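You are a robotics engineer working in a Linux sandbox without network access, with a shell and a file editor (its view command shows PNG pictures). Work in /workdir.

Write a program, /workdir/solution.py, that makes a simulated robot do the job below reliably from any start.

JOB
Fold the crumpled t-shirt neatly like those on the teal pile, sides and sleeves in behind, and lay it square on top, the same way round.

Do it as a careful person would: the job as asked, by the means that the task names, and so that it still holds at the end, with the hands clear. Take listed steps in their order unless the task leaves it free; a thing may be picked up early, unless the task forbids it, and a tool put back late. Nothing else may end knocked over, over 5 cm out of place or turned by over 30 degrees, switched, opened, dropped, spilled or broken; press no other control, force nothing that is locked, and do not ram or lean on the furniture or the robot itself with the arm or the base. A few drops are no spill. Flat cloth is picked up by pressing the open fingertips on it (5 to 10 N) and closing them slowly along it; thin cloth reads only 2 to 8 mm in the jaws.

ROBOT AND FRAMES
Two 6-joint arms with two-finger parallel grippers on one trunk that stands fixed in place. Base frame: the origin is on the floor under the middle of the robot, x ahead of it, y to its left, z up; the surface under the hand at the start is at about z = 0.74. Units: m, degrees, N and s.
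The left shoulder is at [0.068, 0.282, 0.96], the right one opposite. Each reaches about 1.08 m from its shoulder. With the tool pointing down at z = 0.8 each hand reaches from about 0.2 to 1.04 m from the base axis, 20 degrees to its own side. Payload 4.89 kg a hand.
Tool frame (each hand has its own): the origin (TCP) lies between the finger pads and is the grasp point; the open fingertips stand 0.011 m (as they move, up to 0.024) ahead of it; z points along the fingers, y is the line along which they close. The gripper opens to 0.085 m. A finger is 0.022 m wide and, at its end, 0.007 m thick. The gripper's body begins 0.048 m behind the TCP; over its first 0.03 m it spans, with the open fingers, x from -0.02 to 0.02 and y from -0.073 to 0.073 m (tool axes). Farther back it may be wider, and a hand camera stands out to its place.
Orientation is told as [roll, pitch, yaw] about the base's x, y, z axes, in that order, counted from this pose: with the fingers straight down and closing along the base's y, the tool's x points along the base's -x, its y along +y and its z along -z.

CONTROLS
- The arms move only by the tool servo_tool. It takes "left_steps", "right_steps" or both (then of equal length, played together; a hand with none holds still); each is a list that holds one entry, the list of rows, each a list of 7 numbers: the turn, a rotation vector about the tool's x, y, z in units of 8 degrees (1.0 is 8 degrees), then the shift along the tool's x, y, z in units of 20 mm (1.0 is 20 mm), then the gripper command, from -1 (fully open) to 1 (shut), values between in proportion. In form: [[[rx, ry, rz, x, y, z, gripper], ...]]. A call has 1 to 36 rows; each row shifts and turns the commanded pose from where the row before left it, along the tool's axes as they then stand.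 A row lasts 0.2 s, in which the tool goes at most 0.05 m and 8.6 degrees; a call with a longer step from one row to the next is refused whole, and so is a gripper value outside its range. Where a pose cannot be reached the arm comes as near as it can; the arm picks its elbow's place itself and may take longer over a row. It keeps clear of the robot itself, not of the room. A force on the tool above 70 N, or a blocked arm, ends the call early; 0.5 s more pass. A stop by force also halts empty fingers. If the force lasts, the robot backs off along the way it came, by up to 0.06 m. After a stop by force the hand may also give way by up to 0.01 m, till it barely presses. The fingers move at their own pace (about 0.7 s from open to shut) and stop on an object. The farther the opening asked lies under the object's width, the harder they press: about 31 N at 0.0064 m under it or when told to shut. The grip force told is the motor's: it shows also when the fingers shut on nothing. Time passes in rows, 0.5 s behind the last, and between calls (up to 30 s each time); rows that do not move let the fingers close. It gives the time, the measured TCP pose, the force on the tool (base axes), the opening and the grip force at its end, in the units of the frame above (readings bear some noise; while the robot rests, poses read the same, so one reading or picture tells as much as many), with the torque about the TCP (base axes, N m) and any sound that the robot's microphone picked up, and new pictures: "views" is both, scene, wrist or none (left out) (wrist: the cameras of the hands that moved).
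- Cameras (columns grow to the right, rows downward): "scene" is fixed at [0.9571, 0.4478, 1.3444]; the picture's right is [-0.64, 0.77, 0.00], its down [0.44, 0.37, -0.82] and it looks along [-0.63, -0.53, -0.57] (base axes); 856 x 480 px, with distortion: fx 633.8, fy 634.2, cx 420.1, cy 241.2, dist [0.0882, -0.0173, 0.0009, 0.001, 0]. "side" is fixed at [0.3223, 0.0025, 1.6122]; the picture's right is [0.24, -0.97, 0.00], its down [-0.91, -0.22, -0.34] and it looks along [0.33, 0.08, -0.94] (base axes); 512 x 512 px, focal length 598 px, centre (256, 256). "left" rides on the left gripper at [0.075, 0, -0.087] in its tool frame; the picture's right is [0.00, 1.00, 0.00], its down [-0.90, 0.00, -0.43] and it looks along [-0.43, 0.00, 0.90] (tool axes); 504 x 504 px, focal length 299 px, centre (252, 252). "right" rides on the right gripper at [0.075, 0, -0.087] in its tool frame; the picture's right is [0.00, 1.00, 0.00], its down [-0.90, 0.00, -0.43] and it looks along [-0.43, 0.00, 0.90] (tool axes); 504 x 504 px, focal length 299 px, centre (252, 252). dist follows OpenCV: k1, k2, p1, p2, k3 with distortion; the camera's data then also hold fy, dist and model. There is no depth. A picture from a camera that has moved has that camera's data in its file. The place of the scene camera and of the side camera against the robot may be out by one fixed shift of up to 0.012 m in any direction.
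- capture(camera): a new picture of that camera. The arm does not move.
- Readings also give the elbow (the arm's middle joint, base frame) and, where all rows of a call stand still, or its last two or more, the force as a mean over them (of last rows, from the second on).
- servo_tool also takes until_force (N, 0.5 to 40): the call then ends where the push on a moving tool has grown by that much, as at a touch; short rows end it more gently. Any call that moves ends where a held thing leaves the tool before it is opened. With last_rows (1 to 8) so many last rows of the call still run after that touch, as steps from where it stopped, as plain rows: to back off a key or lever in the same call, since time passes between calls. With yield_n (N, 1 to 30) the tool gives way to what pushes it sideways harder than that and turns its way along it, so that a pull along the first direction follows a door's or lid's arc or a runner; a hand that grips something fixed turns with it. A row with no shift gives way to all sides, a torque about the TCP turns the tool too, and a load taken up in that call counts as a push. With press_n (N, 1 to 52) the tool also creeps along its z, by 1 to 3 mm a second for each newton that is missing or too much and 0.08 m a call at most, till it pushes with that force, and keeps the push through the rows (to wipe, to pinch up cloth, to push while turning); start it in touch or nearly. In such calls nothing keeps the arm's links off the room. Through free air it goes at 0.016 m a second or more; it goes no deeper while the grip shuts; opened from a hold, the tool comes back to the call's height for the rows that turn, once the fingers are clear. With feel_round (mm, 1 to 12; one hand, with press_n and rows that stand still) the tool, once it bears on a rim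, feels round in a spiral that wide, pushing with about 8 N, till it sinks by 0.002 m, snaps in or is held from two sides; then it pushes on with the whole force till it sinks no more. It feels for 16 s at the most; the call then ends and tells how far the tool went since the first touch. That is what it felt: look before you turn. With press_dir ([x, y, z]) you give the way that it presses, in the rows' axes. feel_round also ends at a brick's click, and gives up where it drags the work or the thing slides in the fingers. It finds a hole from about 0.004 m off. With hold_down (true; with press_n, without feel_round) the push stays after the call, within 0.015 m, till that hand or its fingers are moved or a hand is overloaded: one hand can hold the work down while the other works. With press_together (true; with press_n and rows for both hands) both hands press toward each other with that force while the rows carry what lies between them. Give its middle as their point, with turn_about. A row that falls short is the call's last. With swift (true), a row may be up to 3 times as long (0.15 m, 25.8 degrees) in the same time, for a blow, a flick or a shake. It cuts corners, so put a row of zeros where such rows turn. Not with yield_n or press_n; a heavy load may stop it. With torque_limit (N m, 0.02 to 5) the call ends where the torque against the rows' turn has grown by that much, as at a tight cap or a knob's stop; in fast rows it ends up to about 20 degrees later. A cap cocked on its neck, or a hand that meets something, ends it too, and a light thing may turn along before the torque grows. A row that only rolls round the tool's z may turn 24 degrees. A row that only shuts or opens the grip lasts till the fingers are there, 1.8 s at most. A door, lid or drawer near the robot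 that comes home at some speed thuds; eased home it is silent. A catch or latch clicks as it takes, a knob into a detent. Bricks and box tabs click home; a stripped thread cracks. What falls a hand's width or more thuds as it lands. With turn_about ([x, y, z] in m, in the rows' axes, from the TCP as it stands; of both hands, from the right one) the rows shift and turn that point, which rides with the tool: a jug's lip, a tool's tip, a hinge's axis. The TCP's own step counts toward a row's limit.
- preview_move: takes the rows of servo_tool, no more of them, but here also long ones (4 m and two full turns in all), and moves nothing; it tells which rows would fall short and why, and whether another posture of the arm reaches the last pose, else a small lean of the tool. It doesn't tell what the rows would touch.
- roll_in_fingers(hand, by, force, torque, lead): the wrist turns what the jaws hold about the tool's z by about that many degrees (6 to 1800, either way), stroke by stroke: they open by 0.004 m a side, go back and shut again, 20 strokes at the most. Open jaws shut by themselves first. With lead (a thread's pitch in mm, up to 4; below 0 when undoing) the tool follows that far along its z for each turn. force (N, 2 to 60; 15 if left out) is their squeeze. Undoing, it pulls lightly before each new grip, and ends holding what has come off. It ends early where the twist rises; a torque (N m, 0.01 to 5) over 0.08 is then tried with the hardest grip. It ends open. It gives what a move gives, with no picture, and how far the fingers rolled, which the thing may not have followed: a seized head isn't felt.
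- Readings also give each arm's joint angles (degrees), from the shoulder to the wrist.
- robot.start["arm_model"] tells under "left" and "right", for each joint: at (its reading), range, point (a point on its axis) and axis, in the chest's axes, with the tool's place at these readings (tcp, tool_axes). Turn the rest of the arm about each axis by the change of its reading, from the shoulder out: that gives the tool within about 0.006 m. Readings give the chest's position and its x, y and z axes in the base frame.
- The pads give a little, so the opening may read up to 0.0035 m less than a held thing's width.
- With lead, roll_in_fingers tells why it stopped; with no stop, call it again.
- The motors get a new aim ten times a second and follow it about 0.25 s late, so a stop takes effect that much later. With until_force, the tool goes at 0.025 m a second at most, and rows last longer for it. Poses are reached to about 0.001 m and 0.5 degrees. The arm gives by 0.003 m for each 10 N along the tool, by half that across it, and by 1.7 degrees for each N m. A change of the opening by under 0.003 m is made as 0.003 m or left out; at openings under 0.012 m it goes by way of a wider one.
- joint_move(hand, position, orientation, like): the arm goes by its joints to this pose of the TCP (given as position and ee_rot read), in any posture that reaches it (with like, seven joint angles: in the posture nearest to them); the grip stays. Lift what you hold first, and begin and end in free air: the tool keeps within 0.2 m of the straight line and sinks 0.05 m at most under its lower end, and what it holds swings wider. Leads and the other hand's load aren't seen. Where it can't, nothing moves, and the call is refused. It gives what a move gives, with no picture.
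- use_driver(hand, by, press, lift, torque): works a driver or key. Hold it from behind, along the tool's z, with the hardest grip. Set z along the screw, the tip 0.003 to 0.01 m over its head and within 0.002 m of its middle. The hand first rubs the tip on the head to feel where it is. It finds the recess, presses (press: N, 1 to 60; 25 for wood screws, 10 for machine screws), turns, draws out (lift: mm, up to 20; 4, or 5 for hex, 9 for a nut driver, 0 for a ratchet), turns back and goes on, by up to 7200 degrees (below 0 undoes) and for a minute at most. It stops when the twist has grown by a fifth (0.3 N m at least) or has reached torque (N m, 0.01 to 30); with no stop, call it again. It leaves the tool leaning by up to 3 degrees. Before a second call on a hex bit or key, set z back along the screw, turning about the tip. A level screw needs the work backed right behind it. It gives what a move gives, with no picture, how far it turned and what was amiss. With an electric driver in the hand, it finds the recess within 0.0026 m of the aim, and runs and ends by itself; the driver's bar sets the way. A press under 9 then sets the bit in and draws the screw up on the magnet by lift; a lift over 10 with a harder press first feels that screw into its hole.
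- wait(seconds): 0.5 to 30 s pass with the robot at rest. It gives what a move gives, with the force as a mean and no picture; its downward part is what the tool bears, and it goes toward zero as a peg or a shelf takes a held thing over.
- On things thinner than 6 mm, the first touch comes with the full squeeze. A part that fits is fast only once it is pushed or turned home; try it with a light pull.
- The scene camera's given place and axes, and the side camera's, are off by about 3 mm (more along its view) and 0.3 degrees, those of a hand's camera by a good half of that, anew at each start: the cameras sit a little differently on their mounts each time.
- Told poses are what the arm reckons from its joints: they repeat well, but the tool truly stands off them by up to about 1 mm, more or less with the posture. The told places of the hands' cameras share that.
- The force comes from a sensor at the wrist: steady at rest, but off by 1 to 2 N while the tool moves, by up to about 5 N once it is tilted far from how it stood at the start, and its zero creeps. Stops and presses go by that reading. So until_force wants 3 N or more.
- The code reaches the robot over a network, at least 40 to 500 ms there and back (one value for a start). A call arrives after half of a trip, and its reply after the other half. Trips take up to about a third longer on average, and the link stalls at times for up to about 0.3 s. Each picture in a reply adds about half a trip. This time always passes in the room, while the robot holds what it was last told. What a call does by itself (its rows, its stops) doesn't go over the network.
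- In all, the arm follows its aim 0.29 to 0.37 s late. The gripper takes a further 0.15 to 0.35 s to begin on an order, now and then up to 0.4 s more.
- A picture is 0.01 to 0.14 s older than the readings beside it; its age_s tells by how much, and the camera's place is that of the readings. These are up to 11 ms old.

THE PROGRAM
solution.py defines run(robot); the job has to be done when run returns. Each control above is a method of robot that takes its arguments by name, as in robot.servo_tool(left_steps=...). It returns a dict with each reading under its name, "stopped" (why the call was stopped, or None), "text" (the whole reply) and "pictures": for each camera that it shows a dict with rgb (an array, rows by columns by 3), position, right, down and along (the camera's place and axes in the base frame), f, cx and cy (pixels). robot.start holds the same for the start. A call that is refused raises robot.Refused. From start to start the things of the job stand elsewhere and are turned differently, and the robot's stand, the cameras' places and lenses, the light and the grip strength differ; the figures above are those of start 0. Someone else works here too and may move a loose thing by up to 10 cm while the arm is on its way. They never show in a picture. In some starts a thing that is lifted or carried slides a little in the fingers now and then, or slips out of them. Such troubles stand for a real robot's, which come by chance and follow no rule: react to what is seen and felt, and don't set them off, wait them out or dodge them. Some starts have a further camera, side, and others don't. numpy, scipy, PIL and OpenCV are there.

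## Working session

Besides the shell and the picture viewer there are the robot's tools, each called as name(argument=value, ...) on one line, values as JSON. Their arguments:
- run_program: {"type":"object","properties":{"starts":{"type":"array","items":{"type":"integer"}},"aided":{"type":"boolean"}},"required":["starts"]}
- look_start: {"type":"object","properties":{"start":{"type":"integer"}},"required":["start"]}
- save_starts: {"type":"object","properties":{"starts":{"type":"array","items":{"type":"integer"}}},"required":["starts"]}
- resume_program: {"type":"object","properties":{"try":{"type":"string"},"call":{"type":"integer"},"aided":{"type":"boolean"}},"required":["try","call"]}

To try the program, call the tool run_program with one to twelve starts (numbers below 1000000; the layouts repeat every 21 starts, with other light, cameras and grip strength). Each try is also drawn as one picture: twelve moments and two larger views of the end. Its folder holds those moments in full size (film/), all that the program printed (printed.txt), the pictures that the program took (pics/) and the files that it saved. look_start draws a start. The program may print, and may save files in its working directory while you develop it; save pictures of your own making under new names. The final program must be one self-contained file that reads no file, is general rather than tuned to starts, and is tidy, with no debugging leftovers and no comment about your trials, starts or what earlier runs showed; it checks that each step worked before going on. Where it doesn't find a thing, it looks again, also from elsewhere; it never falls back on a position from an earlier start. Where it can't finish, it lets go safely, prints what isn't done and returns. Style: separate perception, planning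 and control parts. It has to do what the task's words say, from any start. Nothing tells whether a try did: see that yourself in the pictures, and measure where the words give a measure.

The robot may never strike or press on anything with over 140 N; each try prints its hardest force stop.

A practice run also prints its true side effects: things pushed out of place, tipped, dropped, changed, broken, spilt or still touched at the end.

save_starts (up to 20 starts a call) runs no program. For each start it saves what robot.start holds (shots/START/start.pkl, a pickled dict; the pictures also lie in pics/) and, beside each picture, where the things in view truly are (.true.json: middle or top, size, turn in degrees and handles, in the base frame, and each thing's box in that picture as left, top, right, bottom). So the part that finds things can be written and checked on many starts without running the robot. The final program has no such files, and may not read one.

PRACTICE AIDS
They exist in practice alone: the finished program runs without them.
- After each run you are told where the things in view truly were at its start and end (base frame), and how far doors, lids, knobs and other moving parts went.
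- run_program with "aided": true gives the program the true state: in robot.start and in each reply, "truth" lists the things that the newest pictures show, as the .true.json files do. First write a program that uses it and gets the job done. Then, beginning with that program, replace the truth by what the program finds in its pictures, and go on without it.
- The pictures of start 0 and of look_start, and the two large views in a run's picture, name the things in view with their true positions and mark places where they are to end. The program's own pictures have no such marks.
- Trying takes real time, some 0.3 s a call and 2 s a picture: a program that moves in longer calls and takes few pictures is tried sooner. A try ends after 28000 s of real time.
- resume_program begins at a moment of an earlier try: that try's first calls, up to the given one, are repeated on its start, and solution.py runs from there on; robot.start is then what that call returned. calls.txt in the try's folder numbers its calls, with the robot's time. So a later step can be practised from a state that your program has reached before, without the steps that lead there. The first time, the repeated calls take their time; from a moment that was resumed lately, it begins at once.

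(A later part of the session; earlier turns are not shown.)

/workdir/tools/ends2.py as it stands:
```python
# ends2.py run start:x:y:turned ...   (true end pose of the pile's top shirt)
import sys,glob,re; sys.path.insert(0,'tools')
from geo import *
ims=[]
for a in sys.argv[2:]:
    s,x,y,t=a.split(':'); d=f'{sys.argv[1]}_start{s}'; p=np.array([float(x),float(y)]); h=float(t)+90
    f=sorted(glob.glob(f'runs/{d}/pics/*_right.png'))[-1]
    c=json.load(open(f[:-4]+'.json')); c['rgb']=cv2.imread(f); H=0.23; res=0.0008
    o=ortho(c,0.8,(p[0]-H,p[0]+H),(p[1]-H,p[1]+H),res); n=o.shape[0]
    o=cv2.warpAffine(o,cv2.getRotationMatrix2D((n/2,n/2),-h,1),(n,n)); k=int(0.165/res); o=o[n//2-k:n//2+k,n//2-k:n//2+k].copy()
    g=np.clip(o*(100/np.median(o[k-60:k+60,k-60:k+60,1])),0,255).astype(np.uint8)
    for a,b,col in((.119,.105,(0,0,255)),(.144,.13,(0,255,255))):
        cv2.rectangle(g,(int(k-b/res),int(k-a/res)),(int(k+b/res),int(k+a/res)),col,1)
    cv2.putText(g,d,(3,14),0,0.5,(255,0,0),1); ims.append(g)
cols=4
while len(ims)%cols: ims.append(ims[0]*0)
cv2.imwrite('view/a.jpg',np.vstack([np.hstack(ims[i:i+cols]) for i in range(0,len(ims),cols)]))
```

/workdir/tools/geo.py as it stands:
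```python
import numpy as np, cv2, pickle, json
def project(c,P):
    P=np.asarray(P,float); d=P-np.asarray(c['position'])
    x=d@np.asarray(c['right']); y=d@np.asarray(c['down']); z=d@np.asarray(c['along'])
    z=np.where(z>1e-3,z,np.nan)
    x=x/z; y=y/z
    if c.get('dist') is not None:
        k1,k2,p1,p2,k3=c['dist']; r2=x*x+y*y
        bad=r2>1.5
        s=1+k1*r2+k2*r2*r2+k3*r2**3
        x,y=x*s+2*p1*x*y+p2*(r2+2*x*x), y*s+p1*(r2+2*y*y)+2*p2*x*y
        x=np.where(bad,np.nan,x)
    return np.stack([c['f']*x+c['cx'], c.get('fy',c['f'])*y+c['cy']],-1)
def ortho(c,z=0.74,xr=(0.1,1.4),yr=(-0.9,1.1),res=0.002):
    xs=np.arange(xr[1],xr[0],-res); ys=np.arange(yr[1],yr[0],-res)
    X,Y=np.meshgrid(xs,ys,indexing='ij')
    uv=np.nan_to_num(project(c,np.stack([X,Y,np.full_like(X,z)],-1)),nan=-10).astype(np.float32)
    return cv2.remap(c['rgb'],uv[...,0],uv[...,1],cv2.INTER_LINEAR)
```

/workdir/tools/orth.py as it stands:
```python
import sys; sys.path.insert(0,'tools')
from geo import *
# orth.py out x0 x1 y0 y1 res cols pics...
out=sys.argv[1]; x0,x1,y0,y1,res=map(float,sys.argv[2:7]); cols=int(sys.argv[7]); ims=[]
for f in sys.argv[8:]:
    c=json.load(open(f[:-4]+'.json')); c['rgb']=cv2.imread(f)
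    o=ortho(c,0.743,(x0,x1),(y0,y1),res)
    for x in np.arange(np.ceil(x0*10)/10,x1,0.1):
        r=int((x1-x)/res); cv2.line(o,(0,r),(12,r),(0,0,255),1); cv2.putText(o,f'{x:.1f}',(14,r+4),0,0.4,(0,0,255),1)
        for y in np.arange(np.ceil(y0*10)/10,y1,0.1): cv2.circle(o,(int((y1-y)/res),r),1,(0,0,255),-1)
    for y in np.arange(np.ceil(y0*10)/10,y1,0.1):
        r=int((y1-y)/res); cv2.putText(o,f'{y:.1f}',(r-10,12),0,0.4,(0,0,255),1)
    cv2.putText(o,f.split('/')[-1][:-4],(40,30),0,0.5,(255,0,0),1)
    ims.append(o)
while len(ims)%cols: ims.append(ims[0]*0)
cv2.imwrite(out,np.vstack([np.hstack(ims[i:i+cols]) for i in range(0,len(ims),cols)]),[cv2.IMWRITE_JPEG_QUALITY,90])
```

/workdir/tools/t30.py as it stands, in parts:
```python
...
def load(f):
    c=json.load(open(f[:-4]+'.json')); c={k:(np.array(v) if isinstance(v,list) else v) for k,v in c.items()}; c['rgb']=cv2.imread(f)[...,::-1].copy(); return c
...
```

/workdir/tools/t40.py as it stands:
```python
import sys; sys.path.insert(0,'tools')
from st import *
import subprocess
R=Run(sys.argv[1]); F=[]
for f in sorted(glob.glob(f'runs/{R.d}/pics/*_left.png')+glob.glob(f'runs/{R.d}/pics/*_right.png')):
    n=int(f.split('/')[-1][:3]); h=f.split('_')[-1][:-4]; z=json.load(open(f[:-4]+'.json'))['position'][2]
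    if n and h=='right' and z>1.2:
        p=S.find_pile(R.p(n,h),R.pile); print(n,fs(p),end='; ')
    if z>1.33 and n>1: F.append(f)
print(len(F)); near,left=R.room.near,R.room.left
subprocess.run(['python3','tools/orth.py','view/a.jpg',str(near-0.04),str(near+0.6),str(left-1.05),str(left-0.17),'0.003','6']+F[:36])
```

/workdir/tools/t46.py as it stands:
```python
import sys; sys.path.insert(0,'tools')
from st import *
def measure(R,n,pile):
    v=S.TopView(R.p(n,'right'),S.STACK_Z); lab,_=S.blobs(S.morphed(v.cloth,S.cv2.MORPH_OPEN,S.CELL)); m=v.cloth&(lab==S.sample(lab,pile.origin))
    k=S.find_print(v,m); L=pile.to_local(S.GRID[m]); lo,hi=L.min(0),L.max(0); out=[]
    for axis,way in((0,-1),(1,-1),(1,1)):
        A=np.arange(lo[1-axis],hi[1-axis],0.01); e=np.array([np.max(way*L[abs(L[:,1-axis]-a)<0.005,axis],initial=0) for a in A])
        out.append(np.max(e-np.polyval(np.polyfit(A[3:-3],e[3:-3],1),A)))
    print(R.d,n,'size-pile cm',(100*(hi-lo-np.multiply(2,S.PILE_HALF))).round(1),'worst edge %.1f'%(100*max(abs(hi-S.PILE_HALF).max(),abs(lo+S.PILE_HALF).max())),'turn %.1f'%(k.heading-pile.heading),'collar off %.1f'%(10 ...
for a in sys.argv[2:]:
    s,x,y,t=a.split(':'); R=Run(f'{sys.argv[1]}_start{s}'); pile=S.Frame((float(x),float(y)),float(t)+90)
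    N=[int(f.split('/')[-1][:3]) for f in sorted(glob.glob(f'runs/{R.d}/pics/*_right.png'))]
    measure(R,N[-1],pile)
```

run_program(starts=[83,84,85,86,87,89,90,91,99,101,116,118])

```text
start 83: the program ran to its end; ended at 211 s after 51 calls; force stops 0; side effects: none; picture: runs/042_start83/film.png
truly, at the start (base frame, m): teal t-shirt middle [0.646, 0.297, 0.766], its own corners (two of the hem, then the upper outer ends) [[0.587, 0.296, 0.746], [0.629, 0.33, 0.742], [0.643, 0.262, 0.741], [0.699, 0.433, 0.747]], the middle of its top edge [0.698, 0.318, 0.742], 20% lying open; folded teal t-shirt middle [0.601, -0.128, 0.771], turned -95.0 degrees; folded teal t-shirt middle [0.61, -0.13, 0.75], turned -98.0 degrees
truly, at the end (base frame, m): teal t-shirt middle [0.596, -0.131, 0.795], its own corners (two of the hem, then the upper outer ends) [[0.72, -0.065, 0.789], [0.697, -0.23, 0.784], [0.637, -0.1, 0.792], [0.651, -0.173, 0.798]], the middle of its top edge [0.711, -0.143, 0.783], 27% lying open; folded teal t-shirt middle [0.599, -0.131, 0.771], turned -96.0 degrees; folded teal t-shirt middle [0.609, -0.133, 0.75], turned -99.0 degrees
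The t-shirt lies folded on the pile.

start 84: the program ran to its end; ended at 176 s after 48 calls; force stops 0; side effects: none; picture: runs/042_start84/film.png
truly, at the start (base frame, m): teal t-shirt middle [0.633, 0.031, 0.766], its own corners (two of the hem, then the upper outer ends) [[0.579, 0.006, 0.746], [0.603, 0.054, 0.742], [0.644, -0.002, 0.741], [0.627, 0.177, 0.747]], the middle of its top edge [0.672, 0.071, 0.742], 20% lying open; folded teal t-shirt middle [0.587, -0.219, 0.771], turned -82.0 degrees; folded teal t-shirt middle [0.599, -0.207, 0.75], turned -84.0 degrees
truly, at the end (base frame, m): teal t-shirt middle [0.583, -0.223, 0.796], its own corners (two of the hem, then the upper outer ends) [[0.686, -0.139, 0.789], [0.711, -0.272, 0.786], [0.608, -0.171, 0.791], [0.62, -0.243, 0.794]], the middle of its top edge [0.693, -0.207, 0.786], 27% lying open; folded teal t-shirt middle [0.587, -0.219, 0.771], turned -82.0 degrees; folded teal t-shirt middle [0.599, -0.207, 0.75], turned -84.0 degrees
The t-shirt lies folded on the pile.

start 85: the program ran to its end; ended at 222 s after 57 calls; force stops 0; side effects: none; picture: runs/042_start85/film.png
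truly, at the start (base frame, m): teal t-shirt middle [0.838, 0.317, 0.766], its own corners (two of the hem, then the upper outer ends) [[0.778, 0.314, 0.746], [0.819, 0.349, 0.742], [0.836, 0.282, 0.741], [0.886, 0.455, 0.747]], the middle of its top edge [0.889, 0.339, 0.742], 20% lying open; folded teal t-shirt middle [0.716, -0.076, 0.771], turned -92.0 degrees; folded teal t-shirt middle [0.725, -0.074, 0.75], turned -94.0 degrees
truly, at the end (base frame, m): teal t-shirt middle [0.715, -0.077, 0.794], its own corners (two of the hem, then the upper outer ends) [[0.831, -0.011, 0.788], [0.82, -0.149, 0.787], [0.778, -0.074, 0.788], [0.754, -0.124, 0.793]], the middle of its top edge [0.838, -0.056, 0.783], 28% lying open; folded teal t-shirt middle [0.716, -0.076, 0.771], turned -92.0 degrees; folded teal t-shirt middle [0.725, -0.074, 0.75], turned -94.0 degrees
The t-shirt lies folded on the pile.

start 86: the program ran to its end; ended at 185 s after 48 calls; force stops 0; side effects: none; picture: runs/042_start86/film.png
truly, at the start (base frame, m): teal t-shirt middle [0.518, 0.02, 0.766], its own corners (two of the hem, then the upper outer ends) [[0.463, -0.004, 0.746], [0.489, 0.044, 0.742], [0.528, -0.013, 0.741], [0.515, 0.166, 0.747]], the middle of its top edge [0.557, 0.059, 0.742], 21% lying open; folded teal t-shirt middle [0.505, -0.364, 0.771], turned -70.0 degrees; folded teal t-shirt middle [0.514, -0.353, 0.75], turned -72.0 degrees
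truly, at the end (base frame, m): teal t-shirt middle [0.496, -0.368, 0.794], its own corners (two of the hem, then the upper outer ends) [[0.575, -0.316, 0.792], [0.637, -0.422, 0.791], [0.536, -0.326, 0.792], [0.57, -0.382, 0.801]], the middle of its top edge [0.607, -0.334, 0.783], 29% lying open; folded teal t-shirt middle [0.505, -0.364, 0.771], turned -70.0 degrees; folded teal t-shirt middle [0.514, -0.353, 0.75], turned -72.0 degrees
The t-shirt lies folded on the pile.

start 87: the program ran to its end; ended at 216 s after 55 calls; force stops 0; side effects: none; picture: runs/042_start87/film.png
truly, at the start (base frame, m): teal t-shirt middle [0.707, 0.321, 0.766], its own corners (two of the hem, then the upper outer ends) [[0.656, 0.289, 0.746], [0.675, 0.34, 0.742], [0.722, 0.289, 0.741], [0.682, 0.465, 0.747]], the middle of its top edge [0.74, 0.365, 0.742], 20% lying open; folded teal t-shirt middle [0.655, -0.054, 0.771], turned -103.0 degrees; folded teal t-shirt middle [0.665, -0.056, 0.75], turned -106.0 degrees
truly, at the end (base frame, m): teal t-shirt middle [0.655, -0.053, 0.794], its own corners (two of the hem, then the upper outer ends) [[0.775, -0.042, 0.79], [0.756, -0.116, 0.79], [0.715, -0.029, 0.791], [0.696, -0.101, 0.797]], the middle of its top edge [0.769, -0.07, 0.792], 27% lying open; folded teal t-shirt middle [0.655, -0.054, 0.771], turned -103.0 degrees; folded teal t-shirt middle [0.665, -0.056, 0.75], turned -106.0 degrees
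The t-shirt lies folded on the pile.

start 89: the program ran to its end; ended at 183 s after 48 calls; force stops 0; side effects: none; picture: runs/042_start89/film.png
truly, at the start (base frame, m): teal t-shirt middle [0.613, -0.003, 0.766], its own corners (two of the hem, then the upper outer ends) [[0.568, -0.043, 0.746], [0.578, 0.01, 0.742], [0.633, -0.032, 0.741], [0.565, 0.135, 0.747]], the middle of its top edge [0.639, 0.046, 0.742], 21% lying open; folded teal t-shirt middle [0.637, -0.415, 0.771], turned -98.0 degrees; folded teal t-shirt middle [0.646, -0.419, 0.75], turned -100.0 degrees
truly, at the end (base frame, m): teal t-shirt middle [0.631, -0.412, 0.794], its own corners (two of the hem, then the upper outer ends) [[0.733, -0.406, 0.789], [0.736, -0.487, 0.789], [0.662, -0.406, 0.79], [0.679, -0.455, 0.795]], the middle of its top edge [0.752, -0.417, 0.788], 28% lying open; folded teal t-shirt middle [0.637, -0.415, 0.771], turned -98.0 degrees; folded teal t-shirt middle [0.646, -0.419, 0.75], turned -100.0 degrees
The t-shirt lies folded on the pile.

start 90: the program ran to its end; ended at 209 s after 54 calls; force stops 0; side effects: none; picture: runs/042_start90/film.png
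truly, at the start (base frame, m): teal t-shirt middle [0.778, 0.442, 0.766], its own corners (two of the hem, then the upper outer ends) [[0.726, 0.412, 0.746], [0.746, 0.462, 0.742], [0.792, 0.41, 0.741], [0.758, 0.586, 0.747]], the middle of its top edge [0.813, 0.485, 0.742], 20% lying open
truly, at the end (base frame, m): teal t-shirt middle [0.798, 0.082, 0.796], its own corners (two of the hem, then the upper outer ends) [[0.891, 0.158, 0.786], [0.92, 0.06, 0.79], [0.842, 0.108, 0.795], [0.856, 0.044, 0.804]], the middle of its top edge [0.905, 0.12, 0.784], 27% lying open; folded teal t-shirt middle [0.799, 0.083, 0.771], turned -72.0 degrees; folded teal t-shirt middle [0.808, 0.096, 0.75], turned -75.0 degrees
The t-shirt lies folded on the pile.

start 91: the program ran to its end; ended at 188 s after 48 calls; force stops 0; side effects: none; picture: runs/042_start91/film.png
truly, at the start (base frame, m): teal t-shirt middle [0.694, -0.043, 0.766], its own corners (two of the hem, then the upper outer ends) [[0.634, -0.042, 0.746], [0.677, -0.01, 0.742], [0.69, -0.078, 0.741], [0.751, 0.091, 0.747]], the middle of its top edge [0.746, -0.024, 0.742], 21% lying open; folded teal t-shirt middle [0.72, -0.367, 0.771], turned -73.0 degrees; folded teal t-shirt middle [0.73, -0.354, 0.75], turned -75.0 degrees
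truly, at the end (base frame, m): teal t-shirt middle [0.716, -0.37, 0.795], its own corners (two of the hem, then the upper outer ends) [[0.814, -0.266, 0.789], [0.822, -0.395, 0.792], [0.75, -0.37, 0.804], [0.741, -0.358, 0.797]], the middle of its top edge [0.829, -0.331, 0.783], 28% lying open; folded teal t-shirt middle [0.72, -0.367, 0.771], turned -73.0 degrees; folded teal t-shirt middle [0.73, -0.354, 0.75], turned -75.0 degrees
The t-shirt lies folded on the pile.

start 99: the program ran to its end; ended at 177 s after 48 calls; force stops 0; side effects: none; picture: runs/042_start99/film.png
truly, at the start (base frame, m): teal t-shirt middle [0.495, -0.041, 0.766], its own corners (two of the hem, then the upper outer ends) [[0.443, -0.071, 0.746], [0.463, -0.021, 0.742], [0.508, -0.073, 0.741], [0.476, 0.104, 0.747]], the middle of its top edge [0.53, 0.001, 0.742], 20% lying open; folded teal t-shirt middle [0.482, -0.278, 0.771], turned -99.0 degrees; folded teal t-shirt middle [0.491, -0.283, 0.75], turned -102.0 degrees
truly, at the end (base frame, m): teal t-shirt middle [0.48, -0.273, 0.797], its own corners (two of the hem, then the upper outer ends) [[0.61, -0.207, 0.789], [0.567, -0.339, 0.8], [0.498, -0.297, 0.802], [0.514, -0.265, 0.79]], the middle of its top edge [0.602, -0.271, 0.782], 27% lying open; folded teal t-shirt middle [0.482, -0.278, 0.771], turned -99.0 degrees; folded teal t-shirt middle [0.491, -0.283, 0.75], turned -102.0 degrees
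The t-shirt lies folded on the pile.

start 101: the program ran to its end; ended at 207 s after 54 calls; force stops 0; side effects: none; picture: runs/042_start101/film.png
truly, at the start (base frame, m): teal t-shirt middle [0.829, 0.39, 0.766], its own corners (two of the hem, then the upper outer ends) [[0.78, 0.356, 0.746], [0.796, 0.408, 0.742], [0.846, 0.359, 0.741], [0.798, 0.533, 0.747]], the middle of its top edge [0.861, 0.436, 0.742], 20% lying open; folded teal t-shirt middle [0.697, 0.049, 0.771], turned -93.0 degrees; folded teal t-shirt middle [0.706, 0.049, 0.75], turned -96.0 degrees
truly, at the end (base frame, m): teal t-shirt middle [0.694, 0.052, 0.797], its own corners (two of the hem, then the upper outer ends) [[0.799, 0.083, 0.79], [0.78, -0.01, 0.785], [0.74, 0.041, 0.798], [0.76, 0.023, 0.81]], the middle of its top edge [0.803, 0.046, 0.783], 27% lying open; folded teal t-shirt middle [0.697, 0.049, 0.771], turned -93.0 degrees; folded teal t-shirt middle [0.706, 0.049, 0.75], turned -96.0 degrees
The t-shirt lies folded on the pile.

start 116: the program ran to its end; ended at 195 s after 48 calls; force stops 0; side effects: none; picture: runs/042_start116/film.png
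truly, at the start (base frame, m): teal t-shirt middle [0.415, 0.069, 0.766], its own corners (two of the hem, then the upper outer ends) [[0.363, 0.038, 0.746], [0.383, 0.088, 0.742], [0.429, 0.037, 0.741], [0.393, 0.213, 0.747]], the middle of its top edge [0.449, 0.112, 0.742], 20% lying open; folded teal t-shirt middle [0.517, -0.323, 0.771], turned -74.0 degrees; folded teal t-shirt middle [0.527, -0.31, 0.75], turned -77.0 degrees
truly, at the end (base frame, m): teal t-shirt middle [0.509, -0.325, 0.795], its own corners (two of the hem, then the upper outer ends) [[0.605, -0.23, 0.786], [0.634, -0.354, 0.786], [0.522, -0.279, 0.8], [0.552, -0.366, 0.802]], the middle of its top edge [0.627, -0.3, 0.783], 28% lying open; folded teal t-shirt middle [0.517, -0.323, 0.771], turned -74.0 degrees; folded teal t-shirt middle [0.527, -0.31, 0.75], turned -77.0 degrees
The t-shirt lies folded on the pile.

start 118: the program ran to its end; ended at 254 s after 57 calls; force stops 0; side effects: none; picture: runs/042_start118/film.png
truly, at the start (base frame, m): teal t-shirt middle [0.739, 0.331, 0.766], its own corners (two of the hem, then the upper outer ends) [[0.697, 0.287, 0.746], [0.703, 0.341, 0.742], [0.761, 0.304, 0.741], [0.678, 0.464, 0.747]], the middle of its top edge [0.76, 0.382, 0.742], 20% lying open; folded teal t-shirt middle [0.653, 0.01, 0.771], turned -104.0 degrees; folded teal t-shirt middle [0.663, 0.009, 0.75], turned -107.0 degrees
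truly, at the end (base frame, m): teal t-shirt middle [0.65, 0.017, 0.796], its own corners (two of the hem, then the upper outer ends) [[0.777, 0.072, 0.783], [0.738, -0.053, 0.795], [0.695, 0.027, 0.787], [0.703, -0.025, 0.797]], the middle of its top edge [0.759, -0.007, 0.783], 27% lying open; folded teal t-shirt middle [0.653, 0.01, 0.771], turned -104.0 degrees; folded teal t-shirt middle [0.663, 0.009, 0.75], turned -107.0 degrees
The t-shirt lies folded on the pile.
```

```bash
cd /workdir; A="83:.599:-.131:-96 84:.587:-.219:-82 85:.716:-.076:-92 86:.505:-.364:-70 87:.655:-.054:-103 89:.637:-.415:-98 90:.799:.083:-72 91:.72:-.367:-73 99:.482:-.278:-99 101:.697:.049:-93 116:.517:-.323:-74 118:.653:.01:-104"; python3 tools/t46.py 042 $A; python3 tools/ends2.py 042 $A; for d in runs/042_*; do echo $d; cat $d/printed.txt; done
```

```text
042_start83 74 size-pile cm [0.1 1.6] worst edge 0.8 turn 2.0 collar off -1.0 sticks 0.2
042_start84 68 size-pile cm [0.3 0.5] worst edge 0.6 turn -1.0 collar off -0.8 sticks 0.3
042_start85 80 size-pile cm [1.1 2.1] worst edge 1.3 turn 3.5 collar off 0.6 sticks 0.5
042_start86 69 size-pile cm [0.8 1.9] worst edge 1.4 turn -6.5 collar off -0.0 sticks 0.3
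042_start87 77 size-pile cm [0.4 1.1] worst edge 0.9 turn 0.0 collar off -0.6 sticks 0.2
042_start89 69 size-pile cm [0.5 0.4] worst edge 0.5 turn 0.0 collar off -0.0 sticks 0.3
042_start90 78 size-pile cm [ 0.  -0.2] worst edge 0.2 turn 1.0 collar off -0.4 sticks 0.3
042_start91 69 size-pile cm [0.2 0.4] worst edge 0.2 turn -1.0 collar off -0.7 sticks 0.3
042_start99 69 size-pile cm [0.8 0.7] worst edge 1.3 turn 3.0 collar off 0.3 sticks 0.5
042_start101 77 size-pile cm [-0.6  2. ] worst edge 1.4 turn -2.5 collar off 0.2 sticks 0.5
042_start116 69 size-pile cm [0.7 1.2] worst edge 0.6 turn -5.5 collar off -0.7 sticks 0.4
042_start118 82 size-pile cm [-0.4  0.5] worst edge 1.1 turn 0.0 collar off -0.4 sticks 0.3
runs/042_start101
The t-shirt lies folded on the pile.
runs/042_start116
The t-shirt lies folded on the pile.
runs/042_start118
The t-shirt lies folded on the pile.
runs/042_start83
The t-shirt lies folded on the pile.
runs/042_start84
The t-shirt lies folded on the pile.
runs/042_start85
The t-shirt lies folded on the pile.
runs/042_start86
The t-shirt lies folded on the pile.
runs/042_start87
The t-shirt lies folded on the pile.
runs/042_start89
The t-shirt lies folded on the pile.
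runs/042_start90
The t-shirt lies folded on the pile.
runs/042_start91
The t-shirt lies folded on the pile.
runs/042_start99
The t-shirt lies folded on the pile.
```

View /workdir/view/a.jpg

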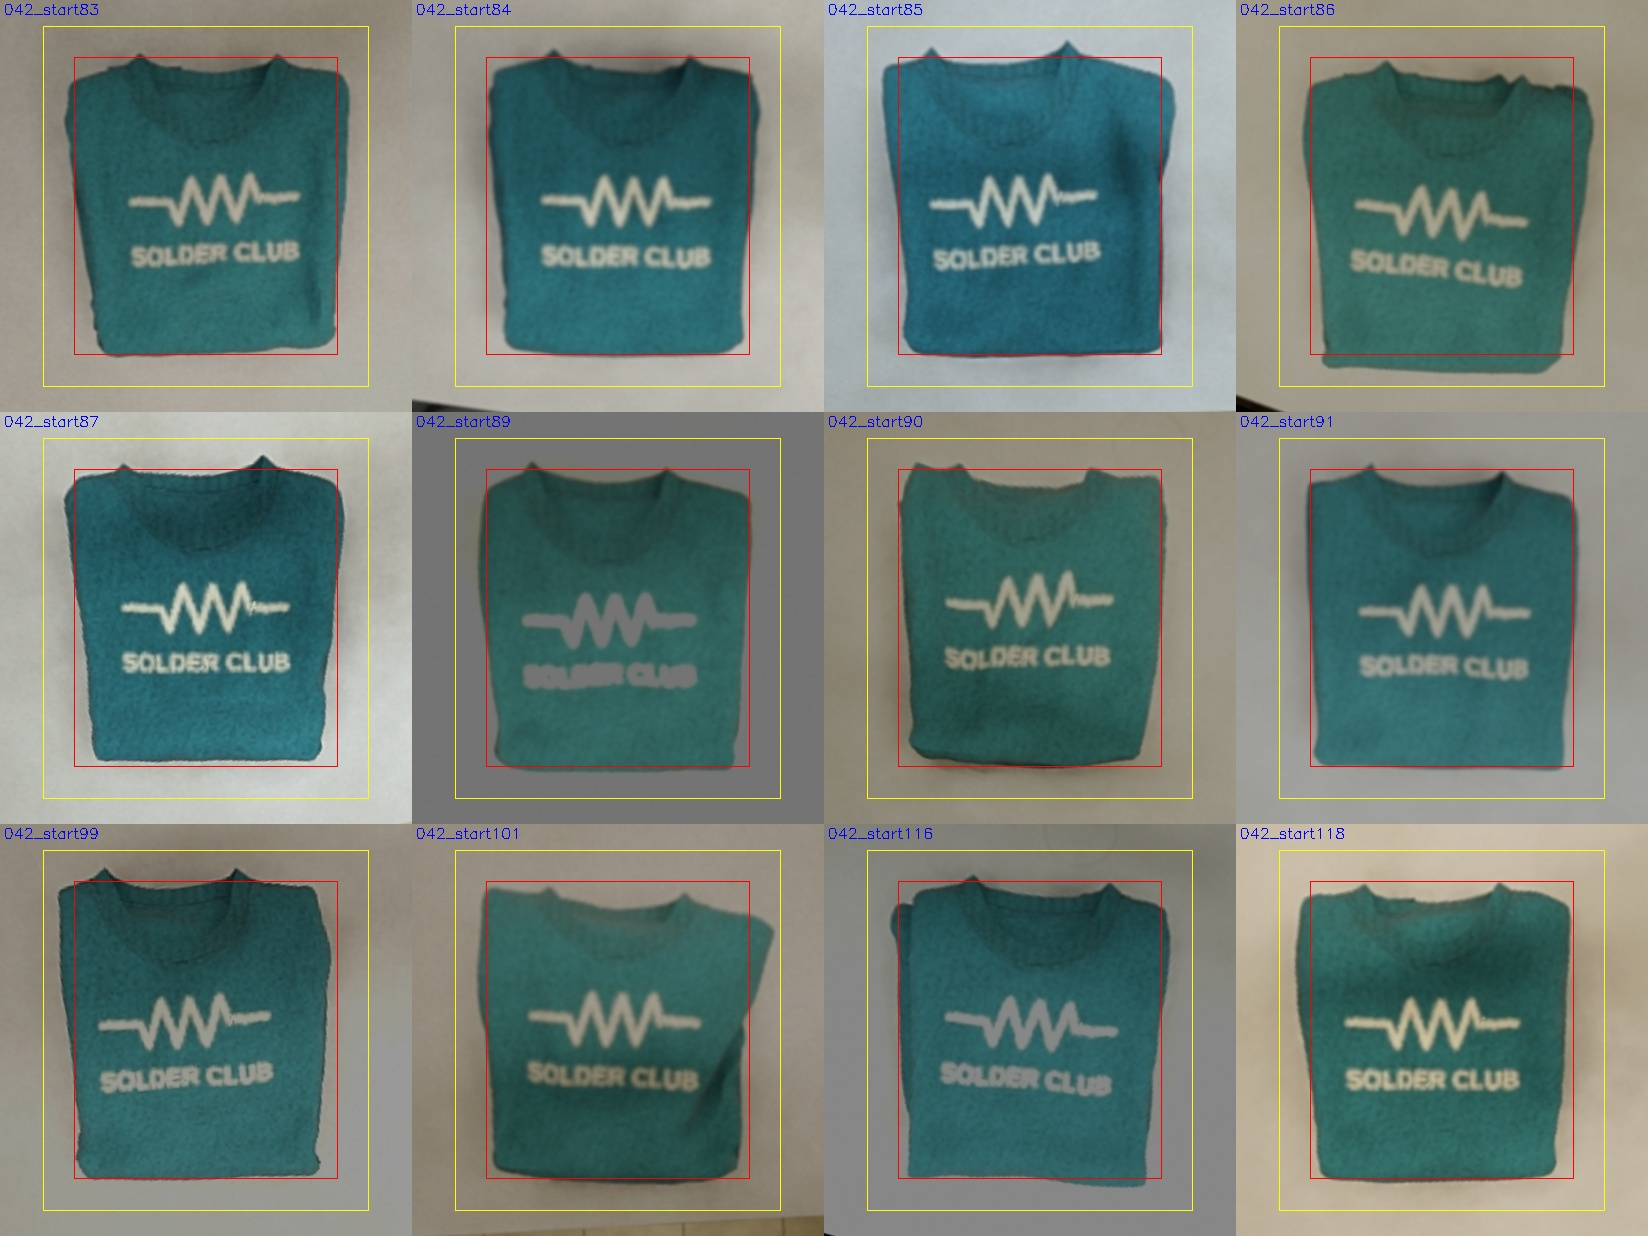

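View /workdir/runs/042_start101/film.png

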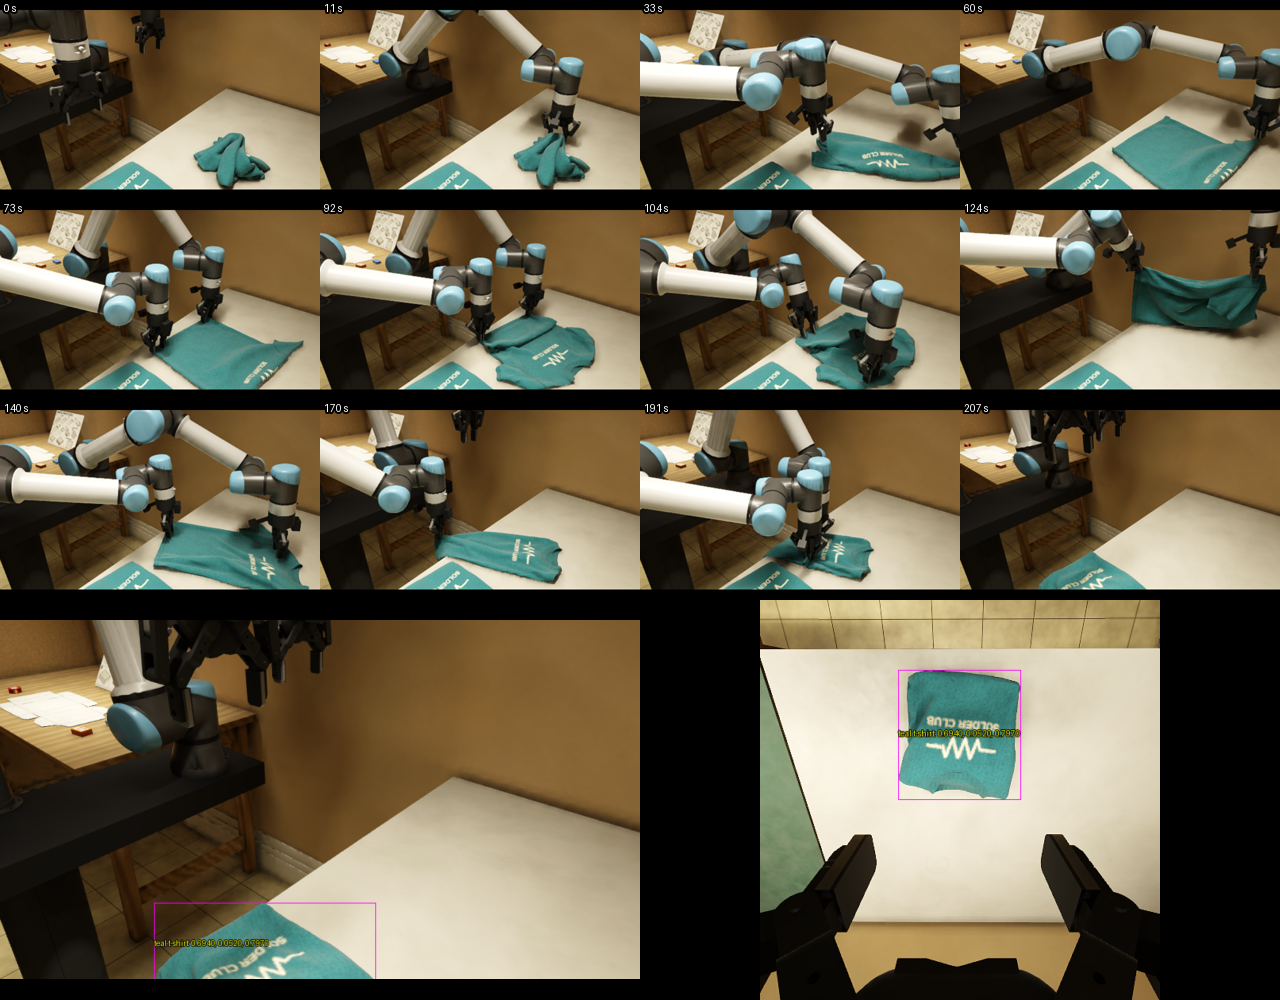

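```bash
cd /workdir && ls runs/042_start101 runs/042_start101/film runs/042_start101/pics; for s in 83 85 87 90 101 118; do echo $s; python3 tools/t40.py 042_start$s 2>&1 | tail -14; done
```

```text
runs/042_start101:
calls.txt
film
film.png
pics
printed.txt
solution.py

runs/042_start101/film:
00_0s.png
01_11s.png
02_33s.png
03_60s.png
04_73s.png
05_92s.png
06_104s.png
07_124s.png
08_140s.png
09_170s.png
10_191s.png
11_207s.png

runs/042_start101/pics:
000_left.json
000_left.png
000_right.json
000_right.png
000_scene.json
000_scene.png
000_side.json
000_side.png
001_left.json
001_left.png
001_right.json
001_right.png
002_left.json
002_left.png
002_right.json
002_right.png
004_left.json
004_left.png
004_right.json
004_right.png
011_right.json
011_right.png
012_right.json
012_right.png
022_right.json
022_right.png
025_left.json
025_left.png
025_right.json
025_right.png
027_left.json
027_left.png
027_right.json
027_right.png
038_left.json
038_left.png
038_right.json
038_right.png
040_left.json
040_left.png
040_right.json
040_right.png
050_left.json
050_left.png
050_right.json
050_right.png
051_left.json
051_left.png
051_right.json
051_right.png
058_left.json
058_left.png
058_right.json
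058_right.png
060_left.json
060_left.png
060_right.json
060_right.png
066_left.json
066_left.png
066_right.json
066_right.png
067_left.json
067_left.png
067_right.json
067_right.png
072_left.json
072_left.png
072_right.json
072_right.png
077_left.json
077_left.png
077_right.json
077_right.png
83
1 ([0.603, -0.131], -5.5); 2 ([0.603, -0.129], -5.5); 4 ([0.601, -0.133], -6.5); 11 ([0.601, -0.129], -6.0); 24 ([0.601, -0.129], -5.5); 27 ([0.603, -0.129], -5.5); 41 ([0.603, -0.129], -5.5); 51 ([0.603, -0.131], -5.5); 59 ([0.603, -0.131], -5.5); 70 ([0.611, -0.138], -3.0); 74 ([0.609, -0.142], -4.0); 7
85
1 ([0.717, -0.074], -2.0); 2 ([0.717, -0.076], -2.0); 4 None; 11 ([0.717, -0.076], -2.0); 23 ([0.717, -0.076], -2.0); 26 ([0.717, -0.076], -2.0); 39 ([0.717, -0.076], -2.0); 49 ([0.717, -0.076], -2.0); 57 ([0.717, -0.076], -2.0); 65 ([0.717, -0.076], -2.0); 76 ([0.729, -0.066], 1.5); 80 ([0.729, -0.066], 1.5); 8
87
1 ([0.66, -0.058], -14.0); 2 ([0.66, -0.056], -14.0); 4 ([0.658, -0.06], -14.0); 11 ([0.658, -0.054], -14.0); 23 ([0.658, -0.054], -14.0); 26 ([0.66, -0.056], -14.0); 41 ([0.66, -0.056], -14.0); 51 ([0.66, -0.056], -14.0); 59 ([0.66, -0.056], -14.0); 67 ([0.66, -0.056], -14.0); 77 ([0.67, -0.061], -12.5); 8
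90
1 ([0.802, 0.082], 17.0); 2 ([0.802, 0.084], 17.5); 4 None; 12 ([0.8, 0.084], 17.5); 24 ([0.8, 0.084], 17.5); 27 ([0.802, 0.082], 17.5); 41 ([0.802, 0.082], 17.5); 51 ([0.802, 0.082], 17.5); 60 ([0.802, 0.082], 17.5); 67 ([0.802, 0.082], 17.5); 78 ([0.826, 0.086], 19.0); 8
101
1 ([0.697, 0.05], -3.5); 2 ([0.699, 0.05], -4.0); 4 None; 11 ([0.699, 0.05], -4.0); 22 ([0.699, 0.05], -4.0); 25 ([0.697, 0.05], -3.5); 38 ([0.697, 0.05], -3.5); 50 ([0.697, 0.05], -3.5); 58 ([0.697, 0.05], -3.5); 66 ([0.699, 0.05], -4.0); 77 ([0.715, 0.047], -5.5); 8
118
1 ([0.656, 0.01], -14.5); 2 ([0.656, 0.012], -14.5); 4 ([0.656, 0.008], -16.0); 12 ([0.656, 0.01], -14.5); 24 ([0.656, 0.01], -14.5); 27 ([0.656, 0.01], -14.5); 40 ([0.656, 0.01], -14.5); 51 ([0.656, 0.012], -14.5); 59 ([0.656, 0.012], -14.5); 67 ([0.656, 0.01], -14.5); 78 ([0.666, 0.01], -14.0); 82 ([0.666, 0.01], -14.0); 8
```

```bash
cd /workdir && cat > tools/t51.py <<'E'
import sys,glob; sys.path.insert(0,'tools')
from geo import *
ims=[]
for s,n,x,y,t in [(101,77,.697,.049,-93),(116,69,.517,-.323,-74),(86,69,.505,-.364,-70),(83,70,.599,-.131,-96),(85,76,.716,-.076,-92),(118,78,.653,.01,-104),(83,74,.599,-.131,-96),(85,80,.716,-.076,-92),(118,82,.653,.01,-104)]:
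    f=f'runs/042_start{s}/pics/{n:03d}_right.png'; p=np.array([x,y]); h=t+90
    c=json.load(open(f[:-4]+'.json')); c['rgb']=cv2.imread(f); H=0.23; res=0.0006
    o=ortho(c,0.8,(p[0]-H,p[0]+H),(p[1]-H,p[1]+H),res); m=o.shape[0]
    o=cv2.warpAffine(o,cv2.getRotationMatrix2D((m/2,m/2),-h,1),(m,m)); k=int(0.15/res); o=o[m//2-k:m//2+k,m//2-k:m//2+k].copy()
    g=np.clip((o*(1/np.median(o[k-60:k+60,k-60:k+60,1])))**1.6*130,0,255).astype(np.uint8)
    for i in range(-15,16):
        for yy in (70,k): cv2.line(g,(int(k+i*0.01/res),yy-4),(int(k+i*0.01/res),yy+4),(0,0,255),1)
    cv2.putText(g,f'{s} pic {n}',(3,14),0,0.5,(255,0,0),1); ims.append(g)
cv2.imwrite('view/a.jpg',np.vstack([np.hstack(ims[i:i+3]) for i in range(0,9,3)]))
E
python3 tools/t51.py
```

```text
(no output)
```

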